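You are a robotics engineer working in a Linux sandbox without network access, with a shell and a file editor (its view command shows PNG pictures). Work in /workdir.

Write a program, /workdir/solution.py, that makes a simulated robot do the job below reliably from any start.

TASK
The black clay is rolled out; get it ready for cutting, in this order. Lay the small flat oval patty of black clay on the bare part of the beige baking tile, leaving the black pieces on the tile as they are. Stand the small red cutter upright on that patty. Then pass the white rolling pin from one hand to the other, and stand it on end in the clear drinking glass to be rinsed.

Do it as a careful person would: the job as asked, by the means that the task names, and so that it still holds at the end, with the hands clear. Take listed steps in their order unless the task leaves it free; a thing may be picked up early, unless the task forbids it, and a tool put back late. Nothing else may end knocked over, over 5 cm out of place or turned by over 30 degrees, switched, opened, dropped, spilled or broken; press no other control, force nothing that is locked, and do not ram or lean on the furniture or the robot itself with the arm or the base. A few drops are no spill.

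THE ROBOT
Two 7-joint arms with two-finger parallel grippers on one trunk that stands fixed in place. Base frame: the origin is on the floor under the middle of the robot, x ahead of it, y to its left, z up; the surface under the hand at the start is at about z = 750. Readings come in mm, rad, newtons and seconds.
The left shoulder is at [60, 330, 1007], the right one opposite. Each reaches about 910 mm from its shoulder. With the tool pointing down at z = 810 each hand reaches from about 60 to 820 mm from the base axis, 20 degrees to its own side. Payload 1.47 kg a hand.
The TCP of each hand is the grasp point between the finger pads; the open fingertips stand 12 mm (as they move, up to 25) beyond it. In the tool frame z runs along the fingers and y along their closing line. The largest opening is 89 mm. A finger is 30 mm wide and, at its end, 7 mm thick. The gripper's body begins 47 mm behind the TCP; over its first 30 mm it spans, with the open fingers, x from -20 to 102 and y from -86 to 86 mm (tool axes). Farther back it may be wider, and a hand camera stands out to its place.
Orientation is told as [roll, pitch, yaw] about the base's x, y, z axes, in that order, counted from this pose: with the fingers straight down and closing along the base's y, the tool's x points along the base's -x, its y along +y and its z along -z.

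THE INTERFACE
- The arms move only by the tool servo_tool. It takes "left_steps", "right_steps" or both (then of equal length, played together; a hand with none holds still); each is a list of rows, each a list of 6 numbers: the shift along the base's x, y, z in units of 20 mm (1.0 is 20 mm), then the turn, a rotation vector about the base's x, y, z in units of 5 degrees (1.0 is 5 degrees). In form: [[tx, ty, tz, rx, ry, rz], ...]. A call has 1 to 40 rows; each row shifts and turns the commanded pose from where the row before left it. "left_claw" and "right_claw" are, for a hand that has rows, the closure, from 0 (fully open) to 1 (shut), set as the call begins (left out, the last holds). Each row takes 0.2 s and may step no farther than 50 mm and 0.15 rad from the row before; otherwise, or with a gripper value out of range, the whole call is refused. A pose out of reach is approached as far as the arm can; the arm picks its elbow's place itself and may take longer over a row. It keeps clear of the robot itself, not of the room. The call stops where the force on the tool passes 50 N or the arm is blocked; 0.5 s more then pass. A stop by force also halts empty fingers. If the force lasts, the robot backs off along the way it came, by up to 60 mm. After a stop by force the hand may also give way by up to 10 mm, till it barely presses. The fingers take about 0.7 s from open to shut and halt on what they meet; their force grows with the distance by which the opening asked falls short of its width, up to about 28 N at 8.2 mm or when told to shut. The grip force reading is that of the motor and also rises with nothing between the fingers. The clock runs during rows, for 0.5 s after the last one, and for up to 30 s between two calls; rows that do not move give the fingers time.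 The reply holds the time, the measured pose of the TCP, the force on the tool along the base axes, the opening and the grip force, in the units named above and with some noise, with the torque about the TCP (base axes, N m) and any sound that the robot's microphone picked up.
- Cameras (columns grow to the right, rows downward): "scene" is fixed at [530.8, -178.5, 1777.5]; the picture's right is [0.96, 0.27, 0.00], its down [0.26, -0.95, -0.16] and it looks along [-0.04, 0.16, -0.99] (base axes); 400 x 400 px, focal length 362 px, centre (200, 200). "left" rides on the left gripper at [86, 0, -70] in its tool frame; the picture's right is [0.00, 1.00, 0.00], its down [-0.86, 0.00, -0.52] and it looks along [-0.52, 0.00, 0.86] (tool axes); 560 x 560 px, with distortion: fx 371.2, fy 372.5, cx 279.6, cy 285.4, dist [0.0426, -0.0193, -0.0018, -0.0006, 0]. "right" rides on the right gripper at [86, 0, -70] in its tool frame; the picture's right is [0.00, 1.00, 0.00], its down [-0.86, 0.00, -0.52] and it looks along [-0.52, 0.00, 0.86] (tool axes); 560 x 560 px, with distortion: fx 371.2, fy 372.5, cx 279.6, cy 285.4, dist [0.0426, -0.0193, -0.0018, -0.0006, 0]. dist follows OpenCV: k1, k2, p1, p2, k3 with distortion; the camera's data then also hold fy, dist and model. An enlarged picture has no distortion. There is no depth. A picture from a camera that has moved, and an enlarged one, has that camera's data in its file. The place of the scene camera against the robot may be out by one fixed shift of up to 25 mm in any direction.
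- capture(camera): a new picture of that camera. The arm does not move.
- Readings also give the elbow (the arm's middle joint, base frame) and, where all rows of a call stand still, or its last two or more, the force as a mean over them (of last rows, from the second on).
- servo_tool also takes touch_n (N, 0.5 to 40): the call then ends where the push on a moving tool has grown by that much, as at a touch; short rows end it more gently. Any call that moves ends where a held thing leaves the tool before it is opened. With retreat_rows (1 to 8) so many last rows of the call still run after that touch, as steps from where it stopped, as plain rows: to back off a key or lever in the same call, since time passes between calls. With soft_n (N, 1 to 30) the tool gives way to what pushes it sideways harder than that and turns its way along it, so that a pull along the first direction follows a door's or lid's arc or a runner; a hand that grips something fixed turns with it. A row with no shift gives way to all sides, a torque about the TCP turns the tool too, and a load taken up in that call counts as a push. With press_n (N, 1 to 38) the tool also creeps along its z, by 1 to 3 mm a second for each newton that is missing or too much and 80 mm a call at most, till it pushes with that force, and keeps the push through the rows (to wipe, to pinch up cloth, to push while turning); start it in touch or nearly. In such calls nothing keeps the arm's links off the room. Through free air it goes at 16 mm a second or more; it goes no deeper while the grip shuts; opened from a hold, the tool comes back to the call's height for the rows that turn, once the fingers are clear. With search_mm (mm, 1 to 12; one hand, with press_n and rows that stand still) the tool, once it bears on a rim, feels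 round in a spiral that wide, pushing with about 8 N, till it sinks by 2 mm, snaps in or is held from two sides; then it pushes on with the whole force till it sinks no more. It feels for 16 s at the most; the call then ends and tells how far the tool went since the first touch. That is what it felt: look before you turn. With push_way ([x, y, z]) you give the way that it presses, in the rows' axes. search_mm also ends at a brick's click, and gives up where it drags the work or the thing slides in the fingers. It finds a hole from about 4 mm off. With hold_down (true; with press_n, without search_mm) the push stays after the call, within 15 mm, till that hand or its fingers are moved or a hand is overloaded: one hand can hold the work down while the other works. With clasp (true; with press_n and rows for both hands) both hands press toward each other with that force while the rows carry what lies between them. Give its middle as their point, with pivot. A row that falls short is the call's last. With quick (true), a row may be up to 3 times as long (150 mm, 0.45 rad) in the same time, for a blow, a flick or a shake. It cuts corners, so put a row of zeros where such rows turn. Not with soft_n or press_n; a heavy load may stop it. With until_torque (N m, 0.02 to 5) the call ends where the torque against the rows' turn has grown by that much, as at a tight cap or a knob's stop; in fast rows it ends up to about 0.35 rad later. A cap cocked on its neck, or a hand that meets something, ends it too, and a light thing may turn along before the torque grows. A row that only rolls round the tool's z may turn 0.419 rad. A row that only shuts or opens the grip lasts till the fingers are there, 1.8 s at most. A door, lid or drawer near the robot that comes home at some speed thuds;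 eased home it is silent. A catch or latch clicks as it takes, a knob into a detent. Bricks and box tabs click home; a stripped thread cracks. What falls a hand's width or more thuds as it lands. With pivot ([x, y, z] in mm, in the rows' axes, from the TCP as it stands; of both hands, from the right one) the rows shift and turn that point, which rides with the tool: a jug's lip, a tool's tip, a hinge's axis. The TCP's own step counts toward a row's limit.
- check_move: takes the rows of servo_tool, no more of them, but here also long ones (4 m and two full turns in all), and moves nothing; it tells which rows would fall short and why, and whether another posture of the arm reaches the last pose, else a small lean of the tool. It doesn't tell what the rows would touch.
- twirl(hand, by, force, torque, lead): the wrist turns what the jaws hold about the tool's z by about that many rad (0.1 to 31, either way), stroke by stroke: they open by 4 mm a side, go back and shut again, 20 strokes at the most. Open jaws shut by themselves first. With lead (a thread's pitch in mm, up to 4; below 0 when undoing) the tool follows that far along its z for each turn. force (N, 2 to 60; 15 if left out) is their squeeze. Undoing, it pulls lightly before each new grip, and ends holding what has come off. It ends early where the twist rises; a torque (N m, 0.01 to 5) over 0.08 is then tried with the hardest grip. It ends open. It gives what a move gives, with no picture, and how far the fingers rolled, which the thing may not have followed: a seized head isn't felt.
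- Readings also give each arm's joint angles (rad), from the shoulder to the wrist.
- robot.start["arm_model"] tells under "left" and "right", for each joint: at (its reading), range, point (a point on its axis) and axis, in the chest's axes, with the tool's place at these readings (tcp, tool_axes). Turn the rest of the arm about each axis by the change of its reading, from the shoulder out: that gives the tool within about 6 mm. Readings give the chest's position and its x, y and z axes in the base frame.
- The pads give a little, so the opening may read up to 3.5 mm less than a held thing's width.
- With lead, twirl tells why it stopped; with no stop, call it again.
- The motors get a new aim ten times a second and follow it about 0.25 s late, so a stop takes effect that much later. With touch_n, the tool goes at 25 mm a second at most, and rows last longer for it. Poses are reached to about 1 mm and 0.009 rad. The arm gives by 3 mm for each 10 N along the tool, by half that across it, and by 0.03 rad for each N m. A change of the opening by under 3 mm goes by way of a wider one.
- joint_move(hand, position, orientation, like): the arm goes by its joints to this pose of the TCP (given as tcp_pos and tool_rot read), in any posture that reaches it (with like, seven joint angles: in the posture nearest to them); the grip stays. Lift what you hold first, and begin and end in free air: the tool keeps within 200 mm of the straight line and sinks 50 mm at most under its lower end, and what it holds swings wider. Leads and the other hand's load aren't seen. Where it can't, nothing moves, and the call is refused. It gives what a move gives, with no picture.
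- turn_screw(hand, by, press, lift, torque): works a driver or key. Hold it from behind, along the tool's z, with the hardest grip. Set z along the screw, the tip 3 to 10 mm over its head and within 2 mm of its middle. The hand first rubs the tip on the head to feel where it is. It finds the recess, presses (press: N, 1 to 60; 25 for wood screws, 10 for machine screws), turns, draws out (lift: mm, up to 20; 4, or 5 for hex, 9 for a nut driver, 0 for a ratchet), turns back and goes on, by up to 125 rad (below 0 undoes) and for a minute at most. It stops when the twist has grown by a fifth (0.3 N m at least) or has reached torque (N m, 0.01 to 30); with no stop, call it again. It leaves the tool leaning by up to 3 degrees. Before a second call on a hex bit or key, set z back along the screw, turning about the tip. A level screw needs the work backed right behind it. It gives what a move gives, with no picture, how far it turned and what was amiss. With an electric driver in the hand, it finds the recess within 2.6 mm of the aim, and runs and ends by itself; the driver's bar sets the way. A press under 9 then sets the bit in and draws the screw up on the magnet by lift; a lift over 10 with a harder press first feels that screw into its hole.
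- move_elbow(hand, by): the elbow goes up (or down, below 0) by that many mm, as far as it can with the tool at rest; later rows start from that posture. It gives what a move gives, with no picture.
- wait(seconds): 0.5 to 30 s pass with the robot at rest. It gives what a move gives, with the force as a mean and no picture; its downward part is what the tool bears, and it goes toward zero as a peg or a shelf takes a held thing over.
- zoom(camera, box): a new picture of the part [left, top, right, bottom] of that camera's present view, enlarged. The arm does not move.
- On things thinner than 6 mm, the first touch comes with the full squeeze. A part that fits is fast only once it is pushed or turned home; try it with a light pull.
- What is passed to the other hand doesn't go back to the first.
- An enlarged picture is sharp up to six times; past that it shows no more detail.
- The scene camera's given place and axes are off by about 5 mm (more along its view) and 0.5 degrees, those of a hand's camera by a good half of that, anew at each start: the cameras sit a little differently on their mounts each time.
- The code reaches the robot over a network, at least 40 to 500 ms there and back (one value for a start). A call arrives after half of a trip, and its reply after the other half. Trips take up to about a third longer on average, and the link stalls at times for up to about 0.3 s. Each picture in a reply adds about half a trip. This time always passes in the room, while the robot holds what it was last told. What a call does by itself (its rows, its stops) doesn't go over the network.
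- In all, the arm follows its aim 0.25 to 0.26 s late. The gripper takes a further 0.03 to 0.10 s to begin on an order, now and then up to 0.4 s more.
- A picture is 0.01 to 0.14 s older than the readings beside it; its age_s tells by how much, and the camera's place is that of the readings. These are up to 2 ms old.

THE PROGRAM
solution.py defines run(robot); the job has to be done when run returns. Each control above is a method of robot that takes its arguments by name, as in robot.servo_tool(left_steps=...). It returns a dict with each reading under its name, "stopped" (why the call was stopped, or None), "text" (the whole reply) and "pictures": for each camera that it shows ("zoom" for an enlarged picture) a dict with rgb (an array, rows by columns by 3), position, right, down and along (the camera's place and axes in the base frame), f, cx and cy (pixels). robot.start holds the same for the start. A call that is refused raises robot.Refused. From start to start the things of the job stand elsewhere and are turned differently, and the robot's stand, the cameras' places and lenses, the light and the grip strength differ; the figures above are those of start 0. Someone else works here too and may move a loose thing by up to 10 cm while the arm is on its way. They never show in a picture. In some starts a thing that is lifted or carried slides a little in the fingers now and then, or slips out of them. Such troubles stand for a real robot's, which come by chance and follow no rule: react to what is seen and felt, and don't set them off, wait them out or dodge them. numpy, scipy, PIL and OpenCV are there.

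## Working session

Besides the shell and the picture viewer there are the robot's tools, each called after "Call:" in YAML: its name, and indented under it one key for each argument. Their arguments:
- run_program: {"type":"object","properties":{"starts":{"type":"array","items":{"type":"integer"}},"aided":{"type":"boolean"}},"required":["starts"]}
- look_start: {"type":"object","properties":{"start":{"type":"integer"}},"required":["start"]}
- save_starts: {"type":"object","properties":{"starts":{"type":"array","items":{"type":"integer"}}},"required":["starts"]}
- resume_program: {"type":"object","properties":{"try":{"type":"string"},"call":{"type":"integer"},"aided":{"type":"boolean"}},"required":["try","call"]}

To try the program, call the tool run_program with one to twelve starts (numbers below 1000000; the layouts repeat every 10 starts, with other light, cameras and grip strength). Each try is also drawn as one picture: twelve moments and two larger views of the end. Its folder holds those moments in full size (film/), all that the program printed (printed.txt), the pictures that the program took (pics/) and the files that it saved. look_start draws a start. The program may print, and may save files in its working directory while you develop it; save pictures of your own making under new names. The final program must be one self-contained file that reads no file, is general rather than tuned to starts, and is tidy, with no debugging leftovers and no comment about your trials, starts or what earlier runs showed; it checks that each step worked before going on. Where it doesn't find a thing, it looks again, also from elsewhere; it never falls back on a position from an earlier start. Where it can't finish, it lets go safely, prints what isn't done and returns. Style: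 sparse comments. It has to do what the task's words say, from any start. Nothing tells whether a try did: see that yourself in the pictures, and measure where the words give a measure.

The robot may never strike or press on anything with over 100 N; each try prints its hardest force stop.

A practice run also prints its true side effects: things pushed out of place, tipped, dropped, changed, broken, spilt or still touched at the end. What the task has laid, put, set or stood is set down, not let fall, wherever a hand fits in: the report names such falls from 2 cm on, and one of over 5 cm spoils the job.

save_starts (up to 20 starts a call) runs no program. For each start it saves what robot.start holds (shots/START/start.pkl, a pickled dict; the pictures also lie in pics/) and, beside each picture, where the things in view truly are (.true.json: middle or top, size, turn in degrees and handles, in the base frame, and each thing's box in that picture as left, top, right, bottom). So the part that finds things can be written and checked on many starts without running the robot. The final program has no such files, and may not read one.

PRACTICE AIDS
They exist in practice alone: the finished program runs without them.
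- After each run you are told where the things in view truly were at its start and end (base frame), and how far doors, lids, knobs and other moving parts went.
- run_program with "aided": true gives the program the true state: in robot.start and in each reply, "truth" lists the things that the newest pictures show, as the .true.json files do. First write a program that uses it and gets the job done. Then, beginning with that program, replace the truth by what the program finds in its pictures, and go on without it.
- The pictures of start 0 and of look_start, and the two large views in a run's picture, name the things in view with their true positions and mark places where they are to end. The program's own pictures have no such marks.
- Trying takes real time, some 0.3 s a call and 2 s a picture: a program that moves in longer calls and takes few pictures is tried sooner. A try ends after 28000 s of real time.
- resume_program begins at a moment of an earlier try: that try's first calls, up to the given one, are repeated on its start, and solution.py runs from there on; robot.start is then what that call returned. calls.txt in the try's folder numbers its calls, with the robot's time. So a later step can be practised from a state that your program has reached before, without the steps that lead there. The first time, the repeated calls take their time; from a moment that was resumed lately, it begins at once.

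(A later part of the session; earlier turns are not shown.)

View /workdir/tmp/m_scene.png

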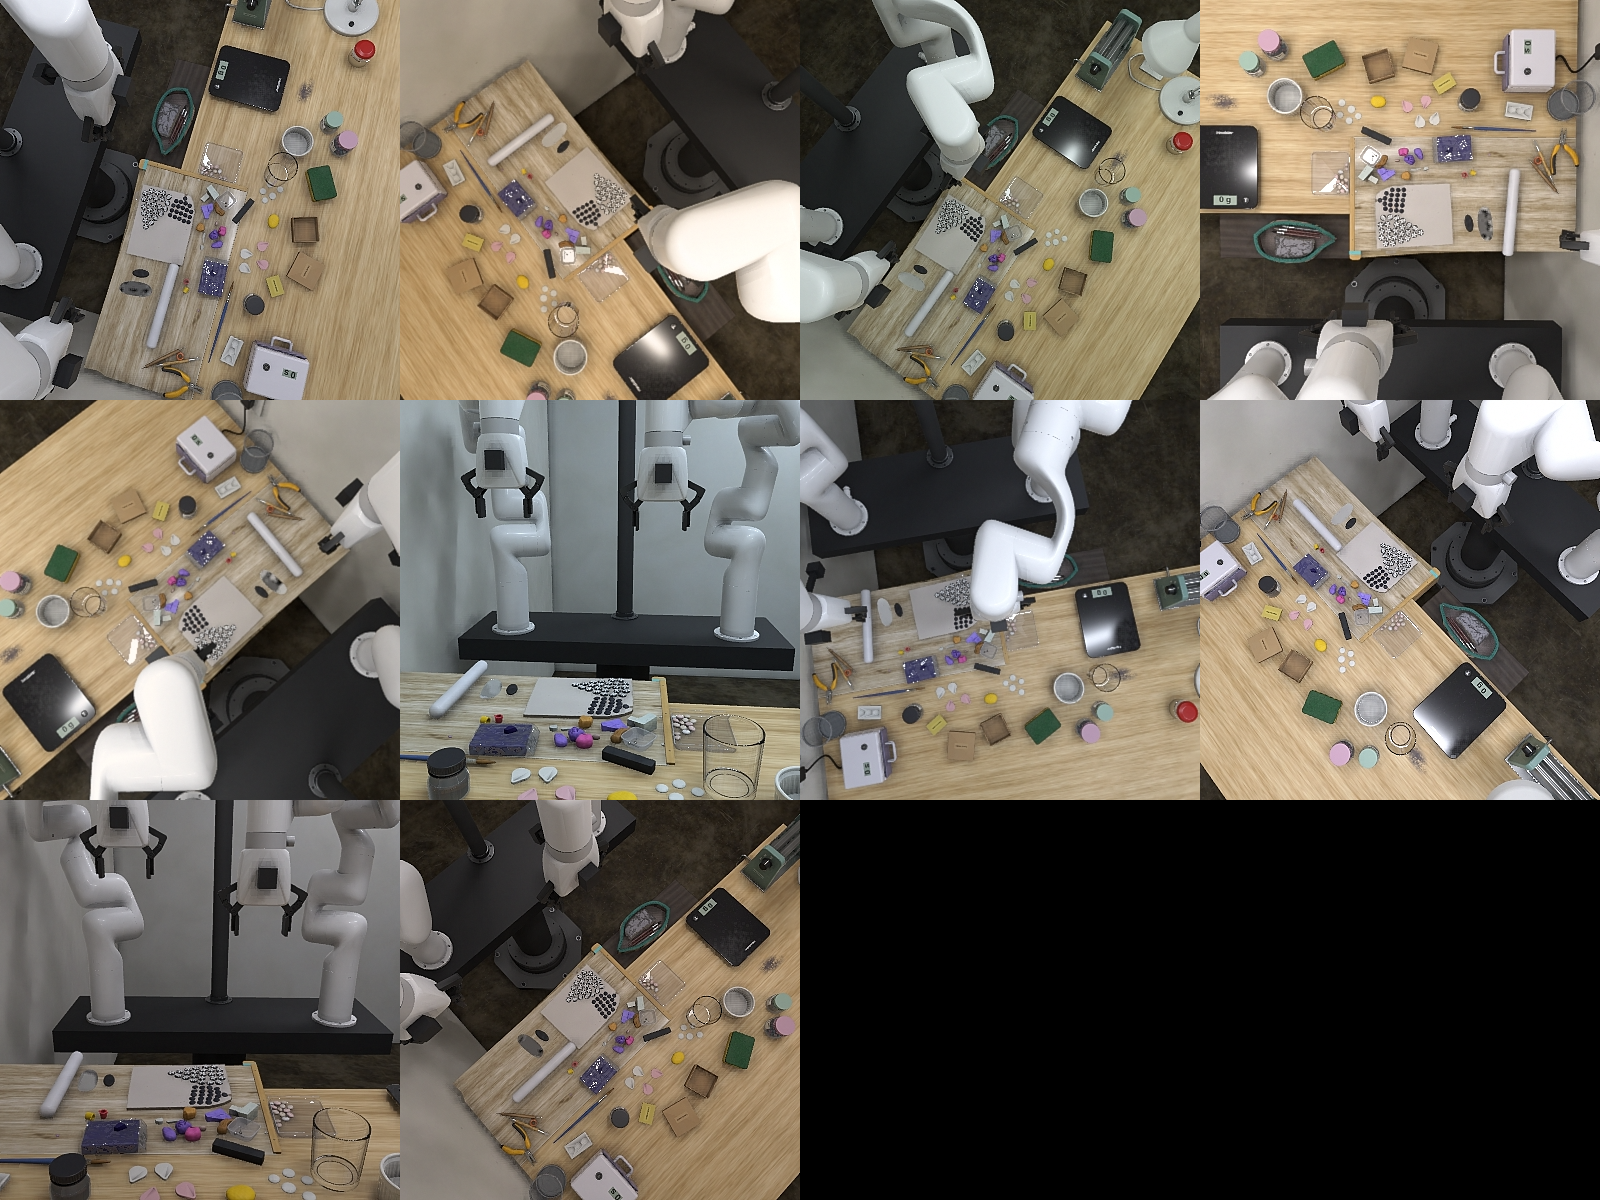

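View /workdir/tmp/m_right.png

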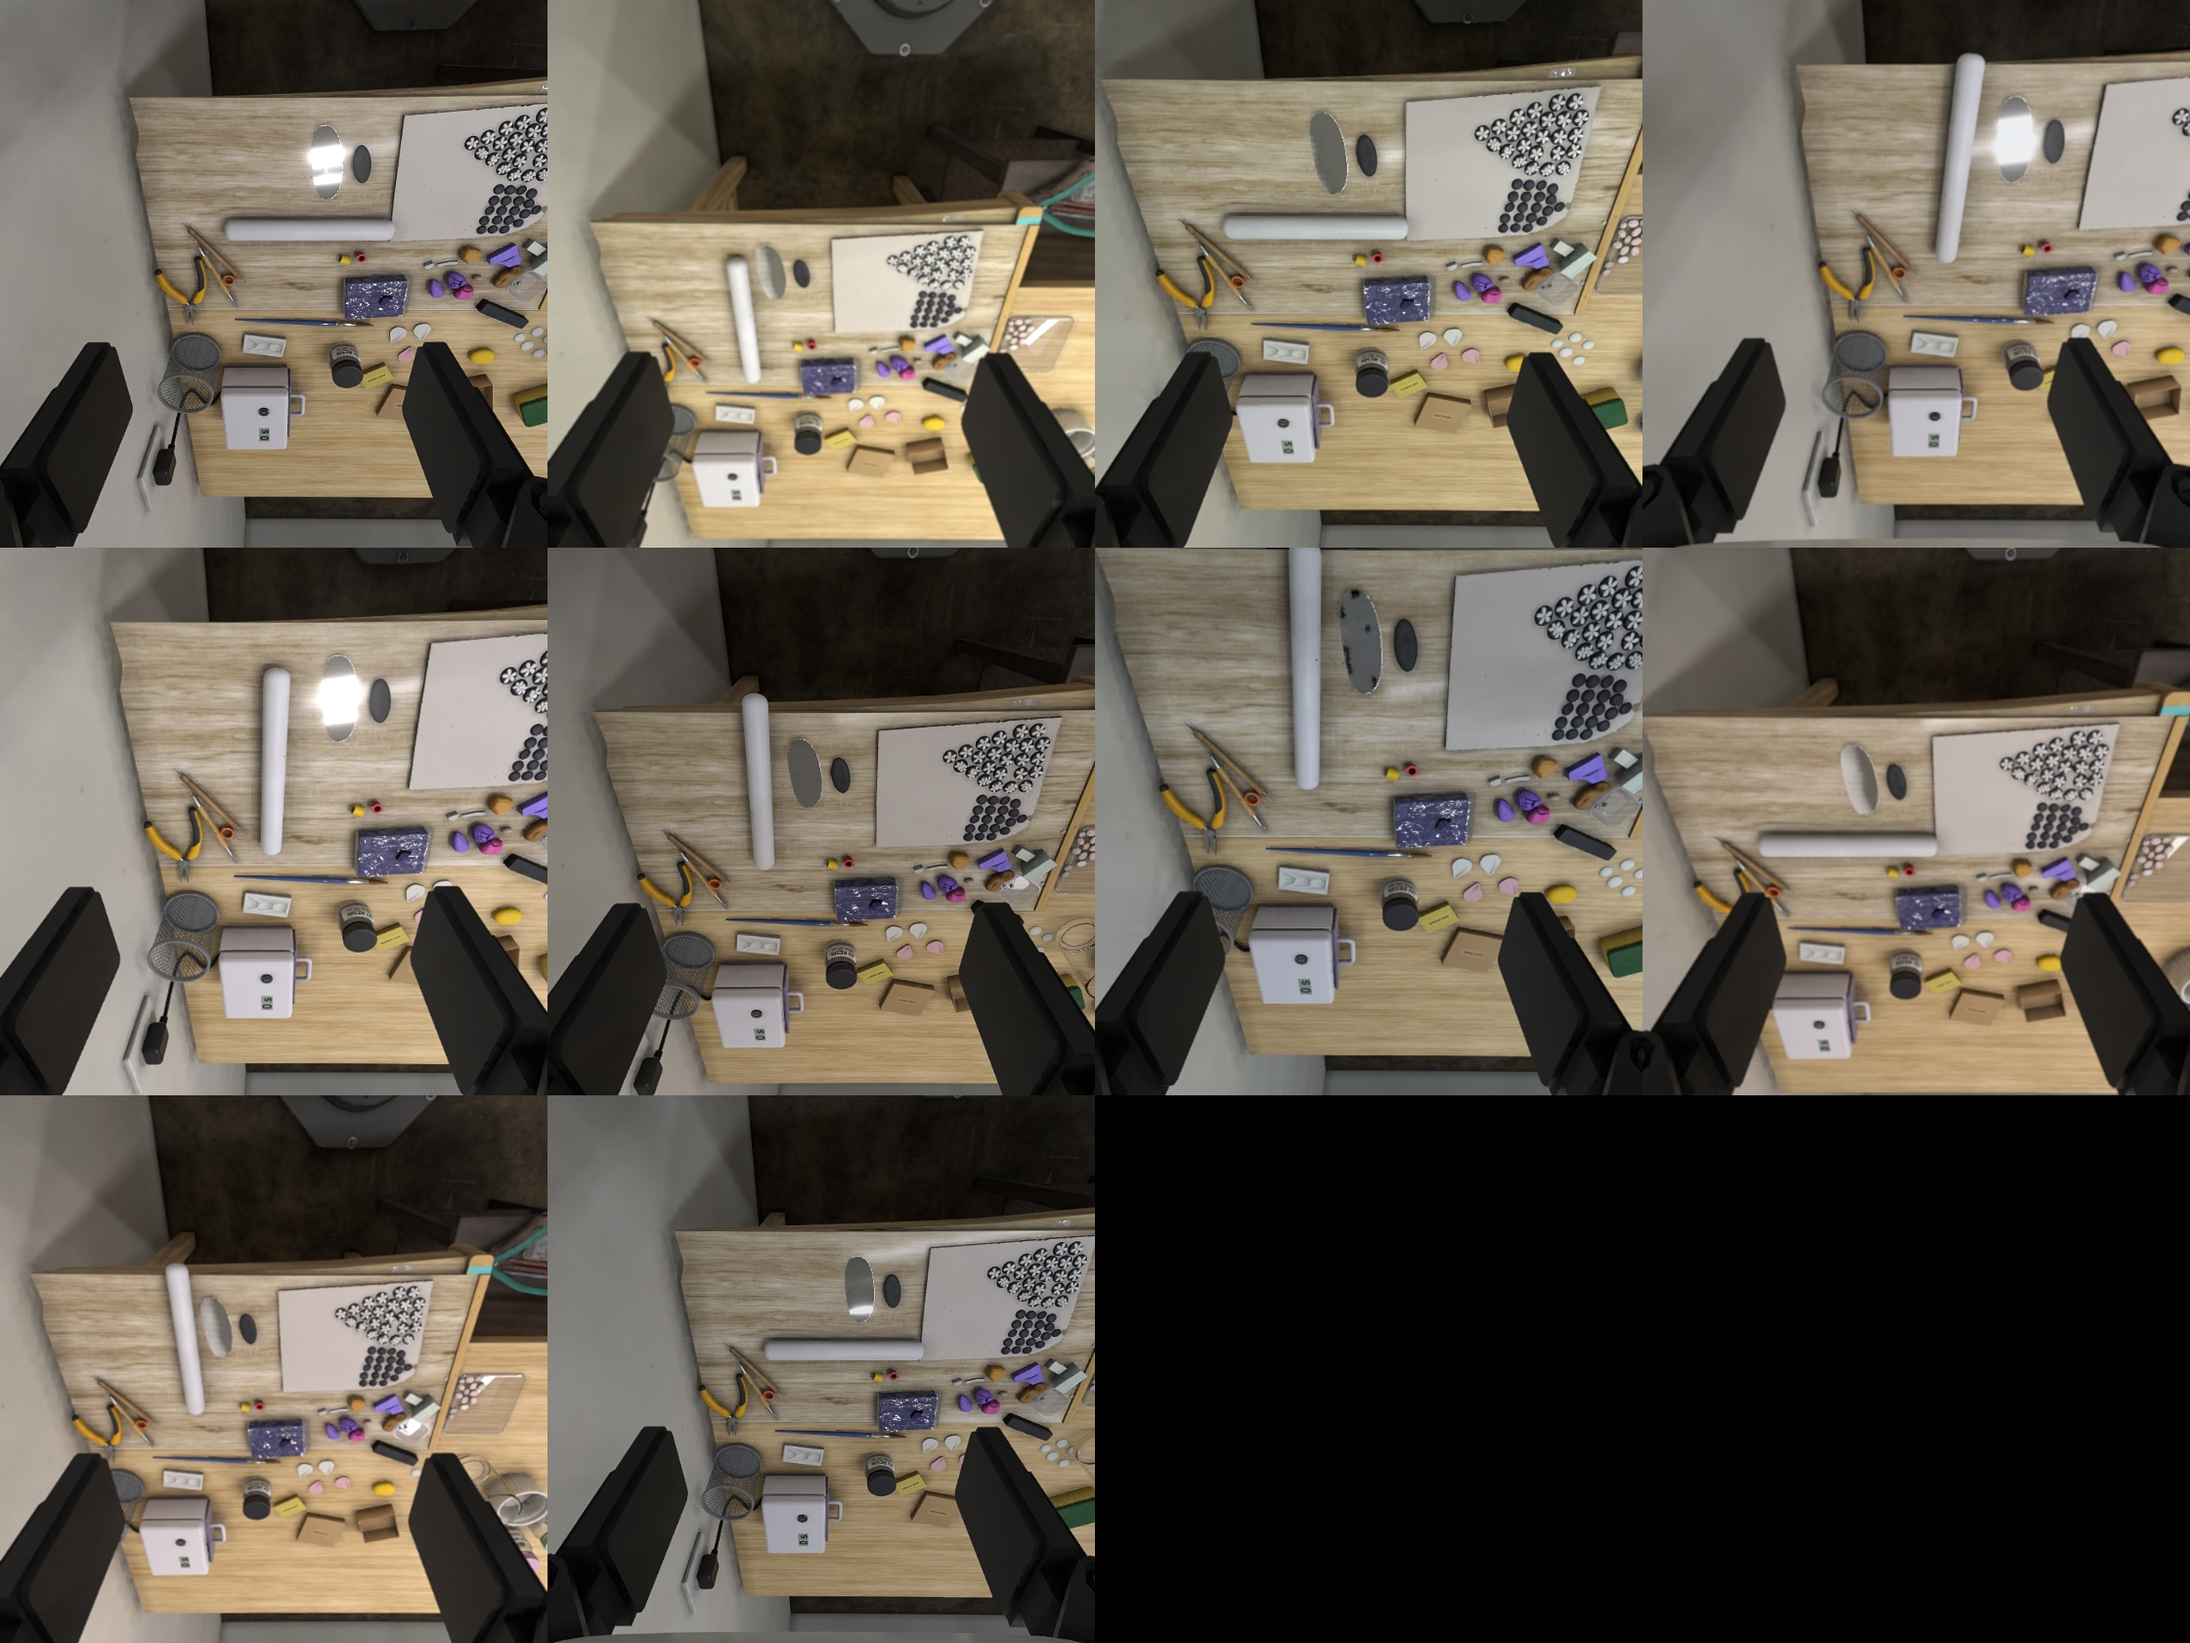

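View /workdir/tmp/m_left.png

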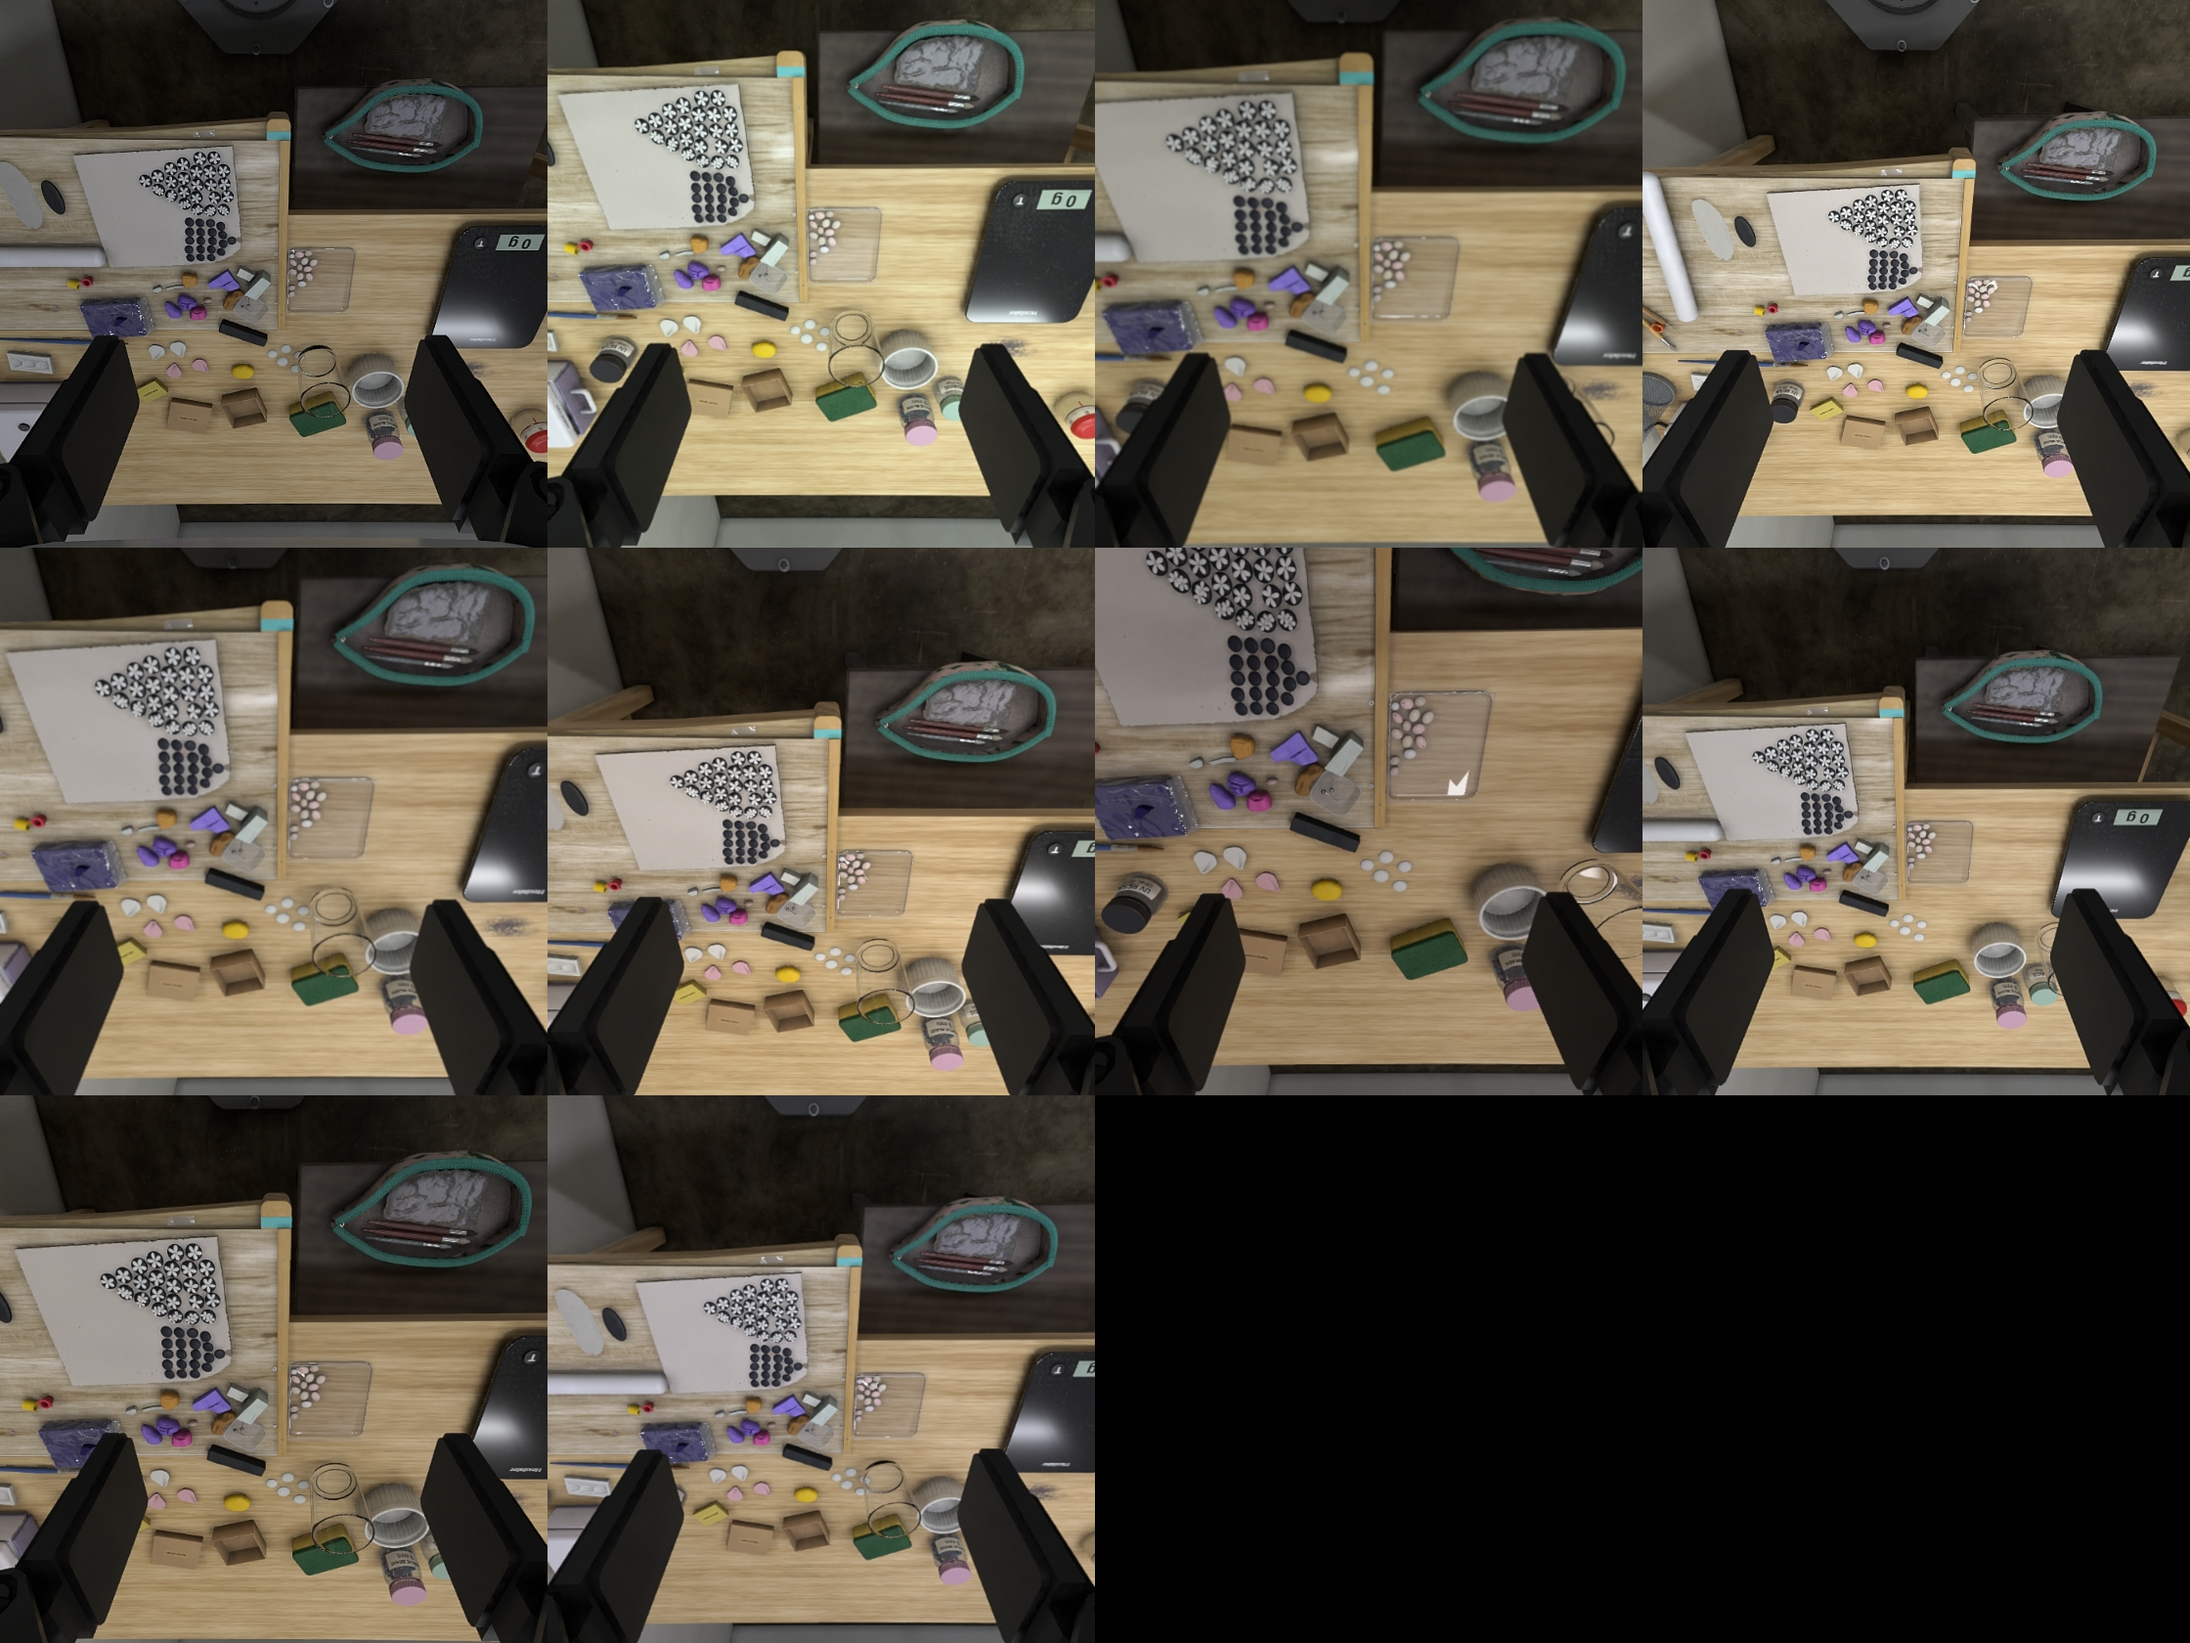

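```bash
cd /workdir; cat > tmp/base.py <<'E'
import numpy as np, cv2, pickle, time
from scipy.spatial.transform import Rotation as Rot
R0=np.diag([-1.,1.,-1.])
def ori(yaw=0,tilt=0):
    return (Rot.from_euler('z',yaw,degrees=True)*Rot.from_euler('y',-tilt,degrees=True)).as_matrix()@R0
class B:
    def __init__(s,robot): s.r=robot; s.last=robot.start; s.n=0
    def pose(s,h): return np.array(s.last[h+'_tcp_pos']), Rot.from_euler('xyz',s.last[h+'_tool_rot']).as_matrix()@R0
    def rows(s,h,p,R,step=35,turn=0.12):
        p0,Ra=s.pose(h); R=Ra if R is None else R
        d=np.array(p)-p0; w=Rot.from_matrix(R@Ra.T).as_rotvec()
        n=int(max(1,np.ceil(np.linalg.norm(d)/step),np.ceil(np.linalg.norm(w)/turn)))
        return [list(map(float,np.r_[d/n/20,np.degrees(w)/n/5]))]*n
    def move(s,h,p,R=None,claw=None,step=35,**k):
        a={h+'_steps':s.rows(h,p,R,step)}
        if claw is not None: a[h+'_claw']=claw
        s.last=s.r.servo_tool(**a,**k)
        print('move',h,np.round(p,1),'->',s.last[h+'_tcp_pos'],s.last[h+'_tool_rot'],'open',s.last[h+'_opening'],'F',s.last[h+'_wrist_force'],'gf',s.last[h+'_gripper_force'],s.last['stopped'],list(s.last.get('pictures',{})),s.last['time_s'])
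        return s.last
    def save(s,name,d):
        pickle.dump(d,open(name+'.pkl','wb'))
E
cat tmp/base.py > solution.py; cat >> solution.py <<'E'
def run(robot):
    b=B(robot)
    r=b.move('right',[440,-250,900],ori(0,0)); print(r['text'])
    r=robot.capture(camera='right'); print(r['text']); print(r.keys())
    z=robot.zoom(camera='right',box=[230,90,330,190]); print(z['text'], {k:v for k,v in z['pictures']['zoom'].items() if k!='rgb'}, z['pictures']['zoom']['rgb'].shape)
    b.move('right',[510,-243,830],ori(0,0))
    robot.zoom(camera='right',box=[220,170,360,310])
    b.move('right',[396,-257,830],ori(0,0))
    robot.zoom(camera='right',box=[190,120,370,300])
    b.move('right',[380,-400,830],ori(0,0))
    for c in (0.0,0.3,0.5,0.65,0.8,1.0):
        b.move('right',[380,-400,790],ori(0,0),claw=c)
        b.last=robot.wait(seconds=0.6)
        b.move('right',[380,-400,755],ori(0,0),touch_n=2,step=2)
        b.last=robot.wait(seconds=0.6); print('  rest',b.last['right_tcp_pos'],b.last['right_wrist_force'],b.last['right_opening'])
    b.move('right',[450,-250,950],ori(0,0),claw=0.66)
    print(robot.check_move(left_steps=b.rows('left',[808,326,1060],ori(0,30)))['text'])
    b.move('left',[450,0,930],ori(-90,60))
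    robot.capture(camera='left')
    b.move('right',[450,-150,950],ori(90,0),claw=0.66)
    robot.capture(camera='left')
E
```

```text
(no output)
```

Call:
run_program:
  starts: [0]

```text
start 0: the program ran to its end; ended at 56 s after 38 calls; force stops 0; side effects: none; picture: runs/002_start0/film.png
truly, at the start (base frame, mm): black clay patty middle [396.0, -257.0, 753.0]; baking tile top [437.0, -145.0, 756.0], turned -90.0 degrees; red dot cutter middle [524.0, -243.0, 756.0], turned -90.0 degrees; rolling pin middle [480.0, -320.0, 764.0], turned -90.0 degrees; rinse glass middle [690.0, 120.0, 797.0], turned -179.0 degrees; oval steel scraper middle [395.0, -301.0, 752.0], turned 8.0 degrees; daisy charm middle [356.0, -25.0, 758.0], turned -90.0 degrees; daisy charm middle [341.0, -37.0, 758.0], turned -90.0 degrees; daisy charm middle [374.0, -26.0, 758.0], turned -90.0 degrees; daisy charm middle [357.0, -44.0, 758.0], turned -90.0 degrees; daisy charm middle [391.0, -23.0, 758.0], turned -90.0 degrees; daisy charm middle [342.0, -55.0, 758.0], turned -90.0 degrees; daisy charm middle [375.0, -44.0, 758.0], turned -90.0 degrees; daisy charm middle [358.0, -61.0, 758.0], turned -90.0 degrees; daisy charm middle [392.0, -40.0, 758.0], turned -90.0 degrees; two-flower charm middle [409.0, -29.0, 758.0], turned -160.0 degrees
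truly, at the end (base frame, mm): black clay patty middle [396.0, -257.0, 753.0]; baking tile top [437.0, -145.0, 756.0], turned -90.0 degrees; red dot cutter middle [524.0, -243.0, 756.0], turned -90.0 degrees; rolling pin middle [480.0, -320.0, 764.0], turned -90.0 degrees; rinse glass middle [690.0, 120.0, 797.0], turned -179.0 degrees; baking tile middle [414.0, -111.0, 753.0], turned -90.0 degrees; plain black clay disc middle [470.0, -84.0, 758.0]; plain black clay disc middle [456.0, -81.0, 758.0]; plain black clay disc middle [442.0, -80.0, 758.0]; plain black clay disc middle [484.0, -84.0, 758.0]; plain black clay disc middle [427.0, -78.0, 758.0]; two-flower charm middle [382.0, -114.0, 758.0], turned -150.0 degrees; two-flower charm middle [390.0, -98.0, 758.0], turned -60.0 degrees; daisy charm middle [371.0, -129.0, 758.0], turned -90.0 degrees; two-flower charm middle [401.0, -81.0, 758.0], turned -100.0 degrees; plain black clay disc middle [456.0, -66.0, 758.0]
truly, parts that move: pliers handle turns from 0 (shut) to 14 (open) degrees: -0 at the start, -0 to -0 on the way, -0 at the end
, -0.005] open 61.7 F [0.4, 0.0, 1.6] gf 0.5 stopped in row 13 (right hand): the force on the tool changed by as much as was asked; the commanded pose now lies on the row's line, as far along as the tool got [] 20.0
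  rest [380.4, -400.5, 770.5] [0.4, 0.9, 0.8] 61.7
move right [ 380 -400  790] -> [380.0, -400.1, 789.5] [0.007, 0.004, 0.002] open 44.0 F [-0.1, -0.1, 0.0] gf 0.1 None [] 22.5
move right [ 380 -400  755] -> [378.9, -400.3, 773.8] [0.0, 0.002, 0.002] open 44.0 F [-0.4, -0.7, 1.8] gf 0.1 stopped in row 11 (right hand): the force on the tool changed by as much as was asked; the commanded pose now lies on the row's line, as far along as the tool got [] 26.4
  rest [378.9, -400.4, 773.8] [-0.1, 0.0, -0.2] 44.0
move right [ 380 -400  790] -> [379.2, -400.8, 789.4] [-0.002, 0.0, 0.002] open 31.4 F [-0.4, -0.9, 0.0] gf 0.1 None [] 28.4
move right [ 380 -400  755] -> [380.3, -399.9, 775.1] [0.004, -0.005, 0.002] open 30.9 F [-0.6, 0.5, 0.4] gf 0.1 stopped in row 10 (right hand): the force on the tool changed by as much as was asked; the commanded pose now lies on the row's line, as far along as the tool got [] 32.1
  rest [380.2, -399.9, 775.1] [0.0, 0.5, 1.5] 30.9
move right [ 380 -400  790] -> [380.7, -400.5, 789.6] [0.0, 0.002, -0.005] open 18.0 F [-0.5, 0.3, -0.1] gf 0.0 None [] 34.6
move right [ 380 -400  755] -> [380.6, -399.4, 775.3] [0.0, 0.002, -0.005] open 18.0 F [-0.4, -0.4, 1.2] gf 0.1 stopped in row 10 (right hand): the force on the tool changed by as much as was asked; the commanded pose now lies on the row's line, as far along as the tool got [] 38.3
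  rest [380.6, -399.3, 775.3] [-0.4, 0.3, 0.2] 18.0
move right [ 380 -400  790] -> [380.9, -400.4, 790.3] [0.0, 0.002, 0.003] open 0.0 F [-0.3, 0.0, 0.1] gf 22.3 None [] 40.9
move right [ 380 -400  755] -> [379.8, -400.7, 774.4] [0.0, 0.002, 0.003] open 0.0 F [0.1, 0.2, -0.2] gf 22.7 stopped in row 10 (right hand): the force on the tool changed by as much as was asked; the commanded pose now lies on the row's line, as far along as the tool got [] 44.6
  rest [379.9, -400.7, 774.5] [0.6, 0.3, -0.1] 0.0
move right [ 450 -250  950] -> [449.9, -251.2, 950.1] [-0.005, -0.002, -0.004] open 30.3 F [-0.1, 0.0, -0.4] gf 0.0 None [] 47.8
every row is in reach
move left [450   0 930] -> [429.4, 7.0, 966.5] [-0.18, -0.9, -1.206] open 89.0 F [0.5, -0.9, -0.3] gf 0.0 None [] 52.1
move right [ 450 -150  950] -> [449.0, -149.3, 950.6] [0.002, -0.007, 1.574] open 30.3 F [-0.2, -0.4, 0.1] gf 0.1 None [] 55.7
```

```bash
cd /workdir; ls runs/002_start0 runs/002_start0/pics; head -c 4200 runs/002_start0/printed.txt; head -12 runs/002_start0/calls.txt | cut -c1-200
cat > tmp/mont.py <<'E'
import sys
from PIL import Image
out=sys.argv[1]; cols=int(sys.argv[2]); size=int(sys.argv[3]); fs=sys.argv[4:]
M=Image.new('RGB',(size*cols,size*((len(fs)+cols-1)//cols)))
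for i,f in enumerate(fs):
    im=Image.open(f).convert('RGB'); k=size/max(im.size); im=im.resize((int(im.width*k),int(im.height*k)),Image.LANCZOS); M.paste(im,((i%cols)*size,(i//cols)*size))
M.save(out)
E
python3 tmp/mont.py tmp/a.png 3 500 $(ls runs/002_start0/pics/*.png | grep -v 000_)
```

```text
runs/002_start0:
calls.txt
film
film.png
pics
printed.txt
solution.py

runs/002_start0/pics:
000_left.json
000_left.png
000_right.json
000_right.png
000_scene.json
000_scene.png
002_right.json
002_right.png
003_zoom.json
003_zoom.png
005_zoom.json
005_zoom.png
008_zoom.json
008_zoom.png
044_left.json
044_left.png
046_left.json
046_left.png
move right [ 440 -250  900] -> [440.8, -248.5, 900.5] [0.0, 0.004, 0.0] open 88.7 F [-0.4, 0.0, 0.0] gf 0.0 None [] 2.4
time_s: 2.4
left_tcp_pos: [318.1, 37.0, 1162.2]
left_tool_rot: [0.0, 0.0, 0.0]
left_wrist_force: [0.8, -0.3, -0.3]
left_moment: [0.0, 0.01, 0.0]
left_opening: 89.0
left_gripper_force: 0.1
left_joint angles: [0.766, -0.248, 0.068, 1.737, 0.016, 1.653, -2.309]
left_elbow: [42.6, 341.0, 1302.0]
right_tcp_pos: [440.8, -248.5, 900.5]
right_tool_rot: [0.0, 0.004, 0.0]
right_wrist_force: [-0.4, 0.0, 0.0]
right_moment: [0.07, 0.01, 0.01]
right_opening: 88.7
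right_gripper_force: 0.0
right_joint angles: [-1.127, -0.595, 1.243, 2.393, 0.649, 1.068, 2.841]
right_elbow: [42.0, -170.3, 1260.9]
right joints allow a turn about the tool's z of: [0.524, -6.283]
chest position: [-0.1, 0.0, 1007.1]
chest axes: [[1.0, 0.0, 0.0], [0.0, 1.0, 0.0], [0.0, 0.0, 1.0]]
taken
dict_keys(['stopped', 'text', 'taken', 'pictures'])
5.62 times; it has an f, cx and cy of its own {'position': array([ 354. , -248.1,  970.6]), 'right': array([1.e-03, 1.e+00, 6.e-04]), 'down': array([ 0.8568, -0.0012,  0.5156]), 'along': array([ 5.156e-01, -1.000e-04, -8.568e-01]), 'f': 2087.4, 'cx': 277.7, 'cy': 1086.3, 'age_s': 0.022} (560, 560, 3)
move right [ 510 -243  830] -> [510.0, -243.7, 831.0] [-0.002, 0.004, 0.0] open 88.7 F [0.1, 0.7, 0.4] gf 0.0 None [] 3.9
move right [ 396 -257  830] -> [394.1, -259.1, 829.8] [0.002, -0.009, -0.002] open 88.7 F [-1.0, 0.2, -0.1] gf 0.0 None [] 5.4
move right [ 380 -400  830] -> [380.2, -398.0, 828.0] [0.004, 0.0, 0.001] open 88.7 F [-0.3, 0.3, 0.4] gf 0.1 None [] 7.3
move right [ 380 -400  790] -> [380.8, -398.5, 790.0] [-0.003, 0.002, 0.002] open 88.7 F [0.4, -1.0, 0.2] gf 0.1 None [] 8.3
move right [ 380 -400  755] -> [379.9, -401.7, 762.5] [-0.002, 0.0, 0.002] open 88.7 F [-0.3, 1.6, 0.7] gf 0.1 stopped in row 16 (right hand): the force on the tool changed by as much as was asked; the commanded pose now lies on the row's line, as far along as the tool got [] 13.2
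  rest [379.8, -401.7, 762.6] [-1.0, -0.1, 0.8] 88.7
move right [ 380 -400  790] -> [379.4, -400.3, 789.7] [-0.002, 0.0, 0.002] open 61.7 F [0.2, -1.0, -0.5] gf 0.0 None [] 15.7
move right [ 380 -400  755] -> [380.5, -400.5, 770.5] [0.0, 0.0, -0.005] open 61.7 F [0.4, 0.0, 1.6] gf 0.5 stopped in row 13 (right hand): the force on the tool changed by as much as was asked; the commanded pose now lies on the row's line, as far along as the tool got [] 20.0
  rest [380.4, -400.5, 770.5] [0.4, 0.9, 0.8] 61.7
move right [ 380 -400  790] -> [380.0, -400.1, 789.5] [0.007, 0.004, 0.002] open 44.0 F [-0.1, -0.1, 0.0] gf 0.1 None [] 22.5
move right [ 380 -400  755] -> [378.9, -400.3, 773.8] [0.0, 0.002, 0.002] open 44.0 F [-0.4, -0.7, 1.8] gf 0.1 stopped in row 11 (right hand): the force on the tool changed by as much as was asked; the commanded pose now lies on the row's line, as far along as the tool got [] 26.4
  rest [378.9, -400.4, 773.8] [-0.1, 0.0, -0.2] 44.0
move right [ 380 -400  790] -> [379.2, -400.8, 789.4] [-0.002, 0.0, 0.002] open 31.4 F [-0.4, -0.9, 0.0] gf 0.1 None [] 28.4
move right [ 380 -400  755] -> [380.3, -399.9, 775.1] [0.004, -0.005, 0.002] open 30.9 F [-0.6, 0.5, 0.4] gf 0.1 stopped in row 10 (right hand): the force on the tool changed by as much as was asked; the commanded pose now lies on the row's line, as far along as the tool got [] 32.1
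  rest [380.2, -399.9, 775.1] [0.0, 0.5, 1.5] 30.9
move right [ 380 -400  790] -> [380.7, -400.5, 789.6] [0.0, 0.002, -0.005] open 18.0 F [-0.5, 0.3, -0.1] gf 0.0 None [] 34.6
move right [ 380 -400  755] -> [380.6, -399.4, 775.3] [0.0, 0.002, -0.005] open 18.0 F [-0.4, -0.4, 1.2] gf 0.1 stopped in row 10 (right hand): the force on the tool changed by as much as was asked; the commanded pose now lies on the row's line, as far along as the tool got [] 38.3
  rest [380.6, -399.3, 775.3] [-0.4, 0.3, 0.2] 18.0
move right [ 380 -400  790] -> [380.9, -400.4, 790.3] [0.0, 0.002, 0.003] open 0.0 F [-0.3, 0.0, 0.1] gf 22.3 None [] 40.9
move right [ 380 -400  755] -> [379.8, -400.7, 774.4] [0.0, 0.002, 0.003] open 0.0 F [0.1, 0.2, -0.2] gf 22.7 stopped in row 10 (right hand): the force on the tool changed by as 1 2.4 s servo_tool
2 2.5 s capture
3 2.6 s zoom
4 3.9 s servo_tool
5 3.9 s zoom
6 5.4 s servo_tool
7 5.5 s zoom
8 7.3 s servo_tool
9 8.3 s servo_tool
10 9.4 s wait
11 13.2 s servo_tool
12 14.4 s wait
```

View /workdir/tmp/a.png

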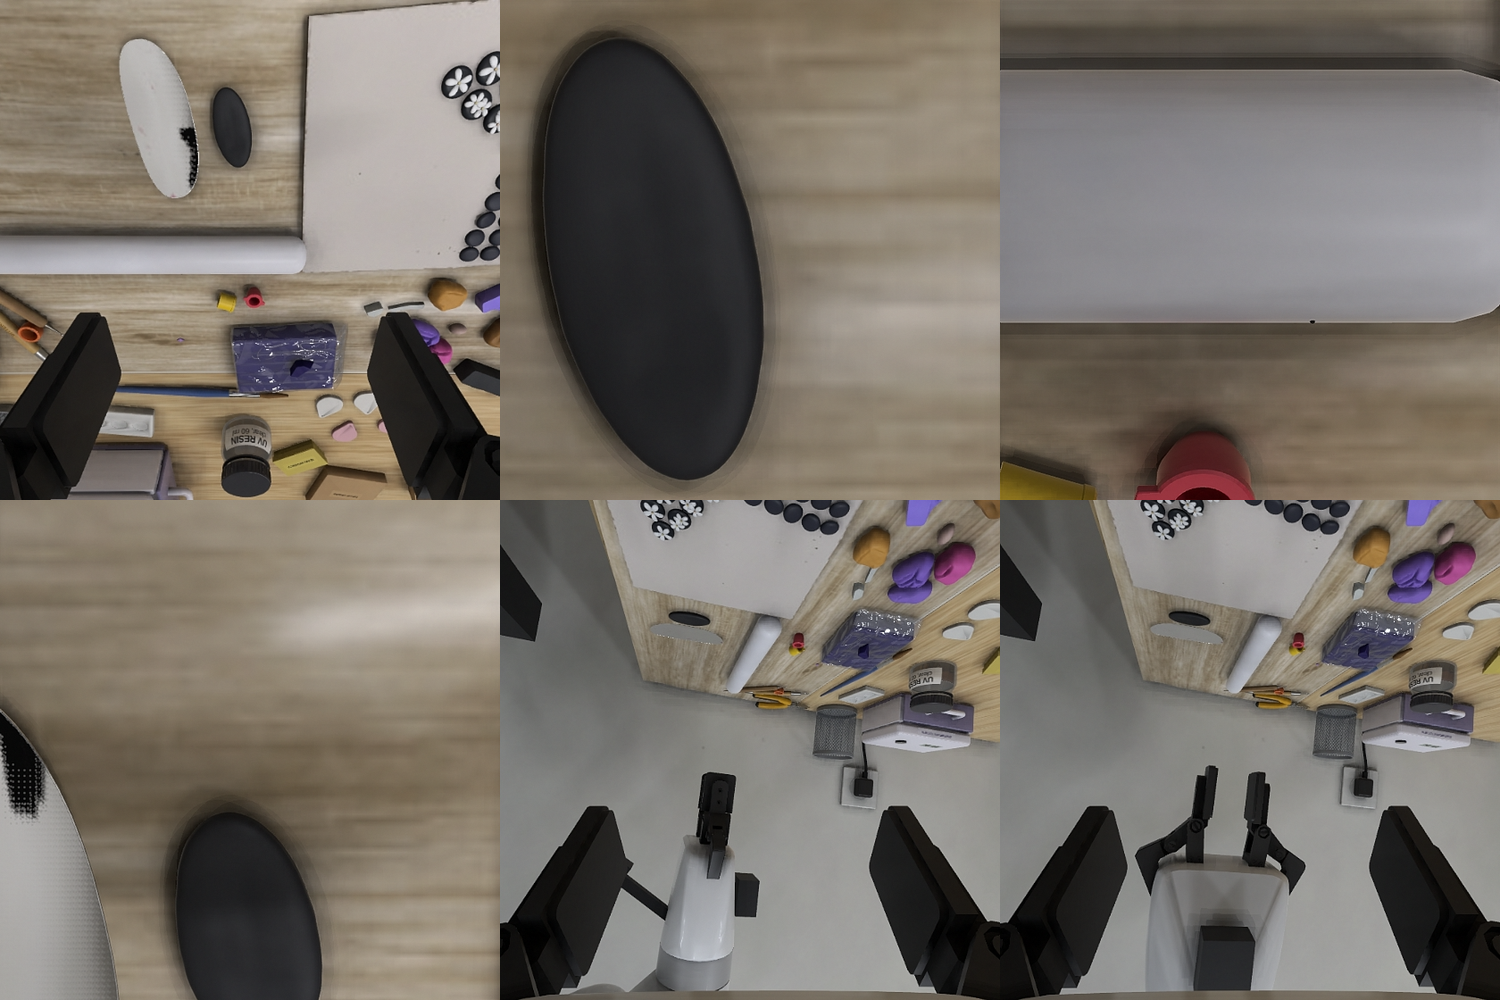

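```bash
cd /workdir; cat > tmp/kin.py <<'E'
import numpy as np, pickle
from scipy.spatial.transform import Rotation as Rot
from scipy.optimize import least_squares
S=pickle.load(open('/workdir/shots/0/start.pkl','rb')); M=S['arm_model']; C=np.array([0,0,1007.])
R0=np.diag([-1.,1.,-1.])
def ori(yaw=0,tilt=0):
    return (Rot.from_euler('z',yaw,degrees=True)*Rot.from_euler('y',-tilt,degrees=True)).as_matrix()@R0
def fk(h,q):
    m=M[h]; R=np.eye(3); t=np.zeros(3); pts=[]
    for a,p,q0,qq in zip(m['axis'],m['point'],m['at'],q):
        a=np.array(a)/np.linalg.norm(a); p=np.array(p); pts.append(R@p+t+C)
        Q=Rot.from_rotvec(a*(qq-q0)).as_matrix(); t=t+R@(p-Q@p); R=R@Q
    return R@np.array(m['tcp'])+t+C, R@np.array(m['tool_axes']).T, np.array(pts)
def ik(h,p,R,q0):
    lo,hi=np.array(M[h]['range']).T
    def f(q):
        a,b,_=fk(h,q); return np.r_[a-p,200*Rot.from_matrix(b@R.T).as_rotvec(),0.3*(q-q0)]
    r=least_squares(f,np.clip(q0,lo+.06,hi-.06),bounds=(lo+.05,hi-.05)); return r.x,np.linalg.norm(r.fun[:6])
def path(h,way,q=None,n=12):
    q=np.array(M[h]['at']) if q is None else q
    for p,R in way:
        p0,Ra,_=fk(h,q); w=Rot.from_matrix(R@Ra.T).as_rotvec(); worst=0
        for k in range(1,n+1):
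            q,e=ik(h,p0+(np.array(p)-p0)*k/n,Rot.from_rotvec(w*k/n).as_matrix()@Ra,q); worst=max(worst,e)
        print(h,p,'err %.1f worst %.1f'%(e,worst),np.round(q,2),'elbow',np.round(fk(h,q)[2][3]),'wrist',np.round(fk(h,q)[2][5]))
    return q
if __name__=='__main__':
    path('right',[([480,-320,790],ori(90,0)),([520,-200,930],ori(70,30)),([560,0,940],ori(60,90))])
    path('right',[([480,-320,790],ori(0,0)),([520,-200,930],ori(40,30)),([560,0,940],ori(60,90))])
    path('right',[([480,-320,790],ori(180,0)),([520,-200,930],ori(220,-30)),([560,0,940],ori(240,-90))])
    q=path('left',[([450,200,1100],ori(90,0)),([550,200,1100],ori(170,-31)),([560,0,1030],ori(145,-31))])
    for g in ([690,120],[808,326],[850,326],[870,130],[900,326]):
        for t in (25,31,40,50):
            az=np.degrees(np.arctan2(g[1]-330,g[0]-60)); qq,e=ik('left',np.array(g+[1055]),ori(180+az,-t),q); print(g,t,round(e,1),end=' | ')
        print()
E
python3 tmp/kin.py
```

```text
right [480, -320, 790] err 0.0 worst 0.0 [-0.77  0.23  0.78  2.42 -0.3   0.58  1.81] elbow [ 159. -376. 1284.] wrist [ 406. -338. 1037.]
right [520, -200, 930] err 0.0 worst 0.0 [-0.86 -0.1   0.96  2.31  0.8   0.81  1.49] elbow [  94. -303. 1302.] wrist [ 409. -285. 1147.]
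right [560, 0, 940] err 0.0 worst 0.0 [-0.56  0.53  0.95  2.27  2.26  0.9   0.11] elbow [ 230. -386. 1245.] wrist [ 430. -210. 1016.]
right [480, -320, 790] err 0.0 worst 0.0 [-1.9  -0.46  1.95  2.39  0.7   0.7   2.66] elbow [ 154. -206. 1261.] wrist [ 413. -285. 1037.]
right [520, -200, 930] err 0.0 worst 0.0 [-0.87 -0.32  1.08  2.45  1.02  0.59  1.89] elbow [  52. -249. 1293.] wrist [ 363. -237. 1132.]
right [560, 0, 940] err 0.0 worst 0.0 [-0.55  0.52  0.94  2.27  2.26  0.9   0.11] elbow [ 230. -384. 1246.] wrist [ 429. -210. 1016.]
right [480, -320, 790] err 0.0 worst 0.0 [-0.57  0.19  0.58  2.43 -0.2   0.56  0.17] elbow [ 159. -360. 1286.] wrist [ 405. -333. 1037.]
right [520, -200, 930] err 0.0 worst 0.0 [-0.35 -0.18  0.6   2.48  0.79  0.45 -1.1 ] elbow [  60. -299. 1303.] wrist [ 359. -247. 1127.]
right [560, 0, 940] err 0.0 worst 0.0 [-0.2   0.37  0.56  2.29  2.32  1.05 -2.9 ] elbow [ 210. -331. 1264.] wrist [ 421. -205. 1014.]
left [450, 200, 1100] err 0.0 worst 0.0 [ 0.41 -0.22 -0.08  1.89 -0.02  1.47 -1.23] elbow [  49.  340. 1304.] wrist [ 378.  225. 1347.]
left [550, 200, 1100] err 0.0 worst 0.0 [ 0.18 -0.3   0.09  2.17 -0.03  0.72  0.11] elbow [  24.  332. 1303.] wrist [ 363.  242. 1273.]
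left [560, 0, 1030] err 0.0 worst 0.0 [ 0.35  0.06  0.23  2.01  0.01  0.54 -0.04] elbow [ 119.  295. 1297.] wrist [ 401.  108. 1202.]
[690, 120] 25 0.0 | [690, 120] 31 0.0 | [690, 120] 40 0.0 | [690, 120] 50 0.0 | 
[808, 326] 25 0.0 | [808, 326] 31 0.0 | [808, 326] 40 0.0 | [808, 326] 50 0.0 | 
[850, 326] 25 8.2 | [850, 326] 31 0.0 | [850, 326] 40 0.0 | [850, 326] 50 0.0 | 
[870, 130] 25 35.6 | [870, 130] 31 20.2 | [870, 130] 40 0.0 | [870, 130] 50 0.0 | 
[900, 326] 25 39.2 | [900, 326] 31 23.9 | [900, 326] 40 1.5 | [900, 326] 50 0.0 | 
```

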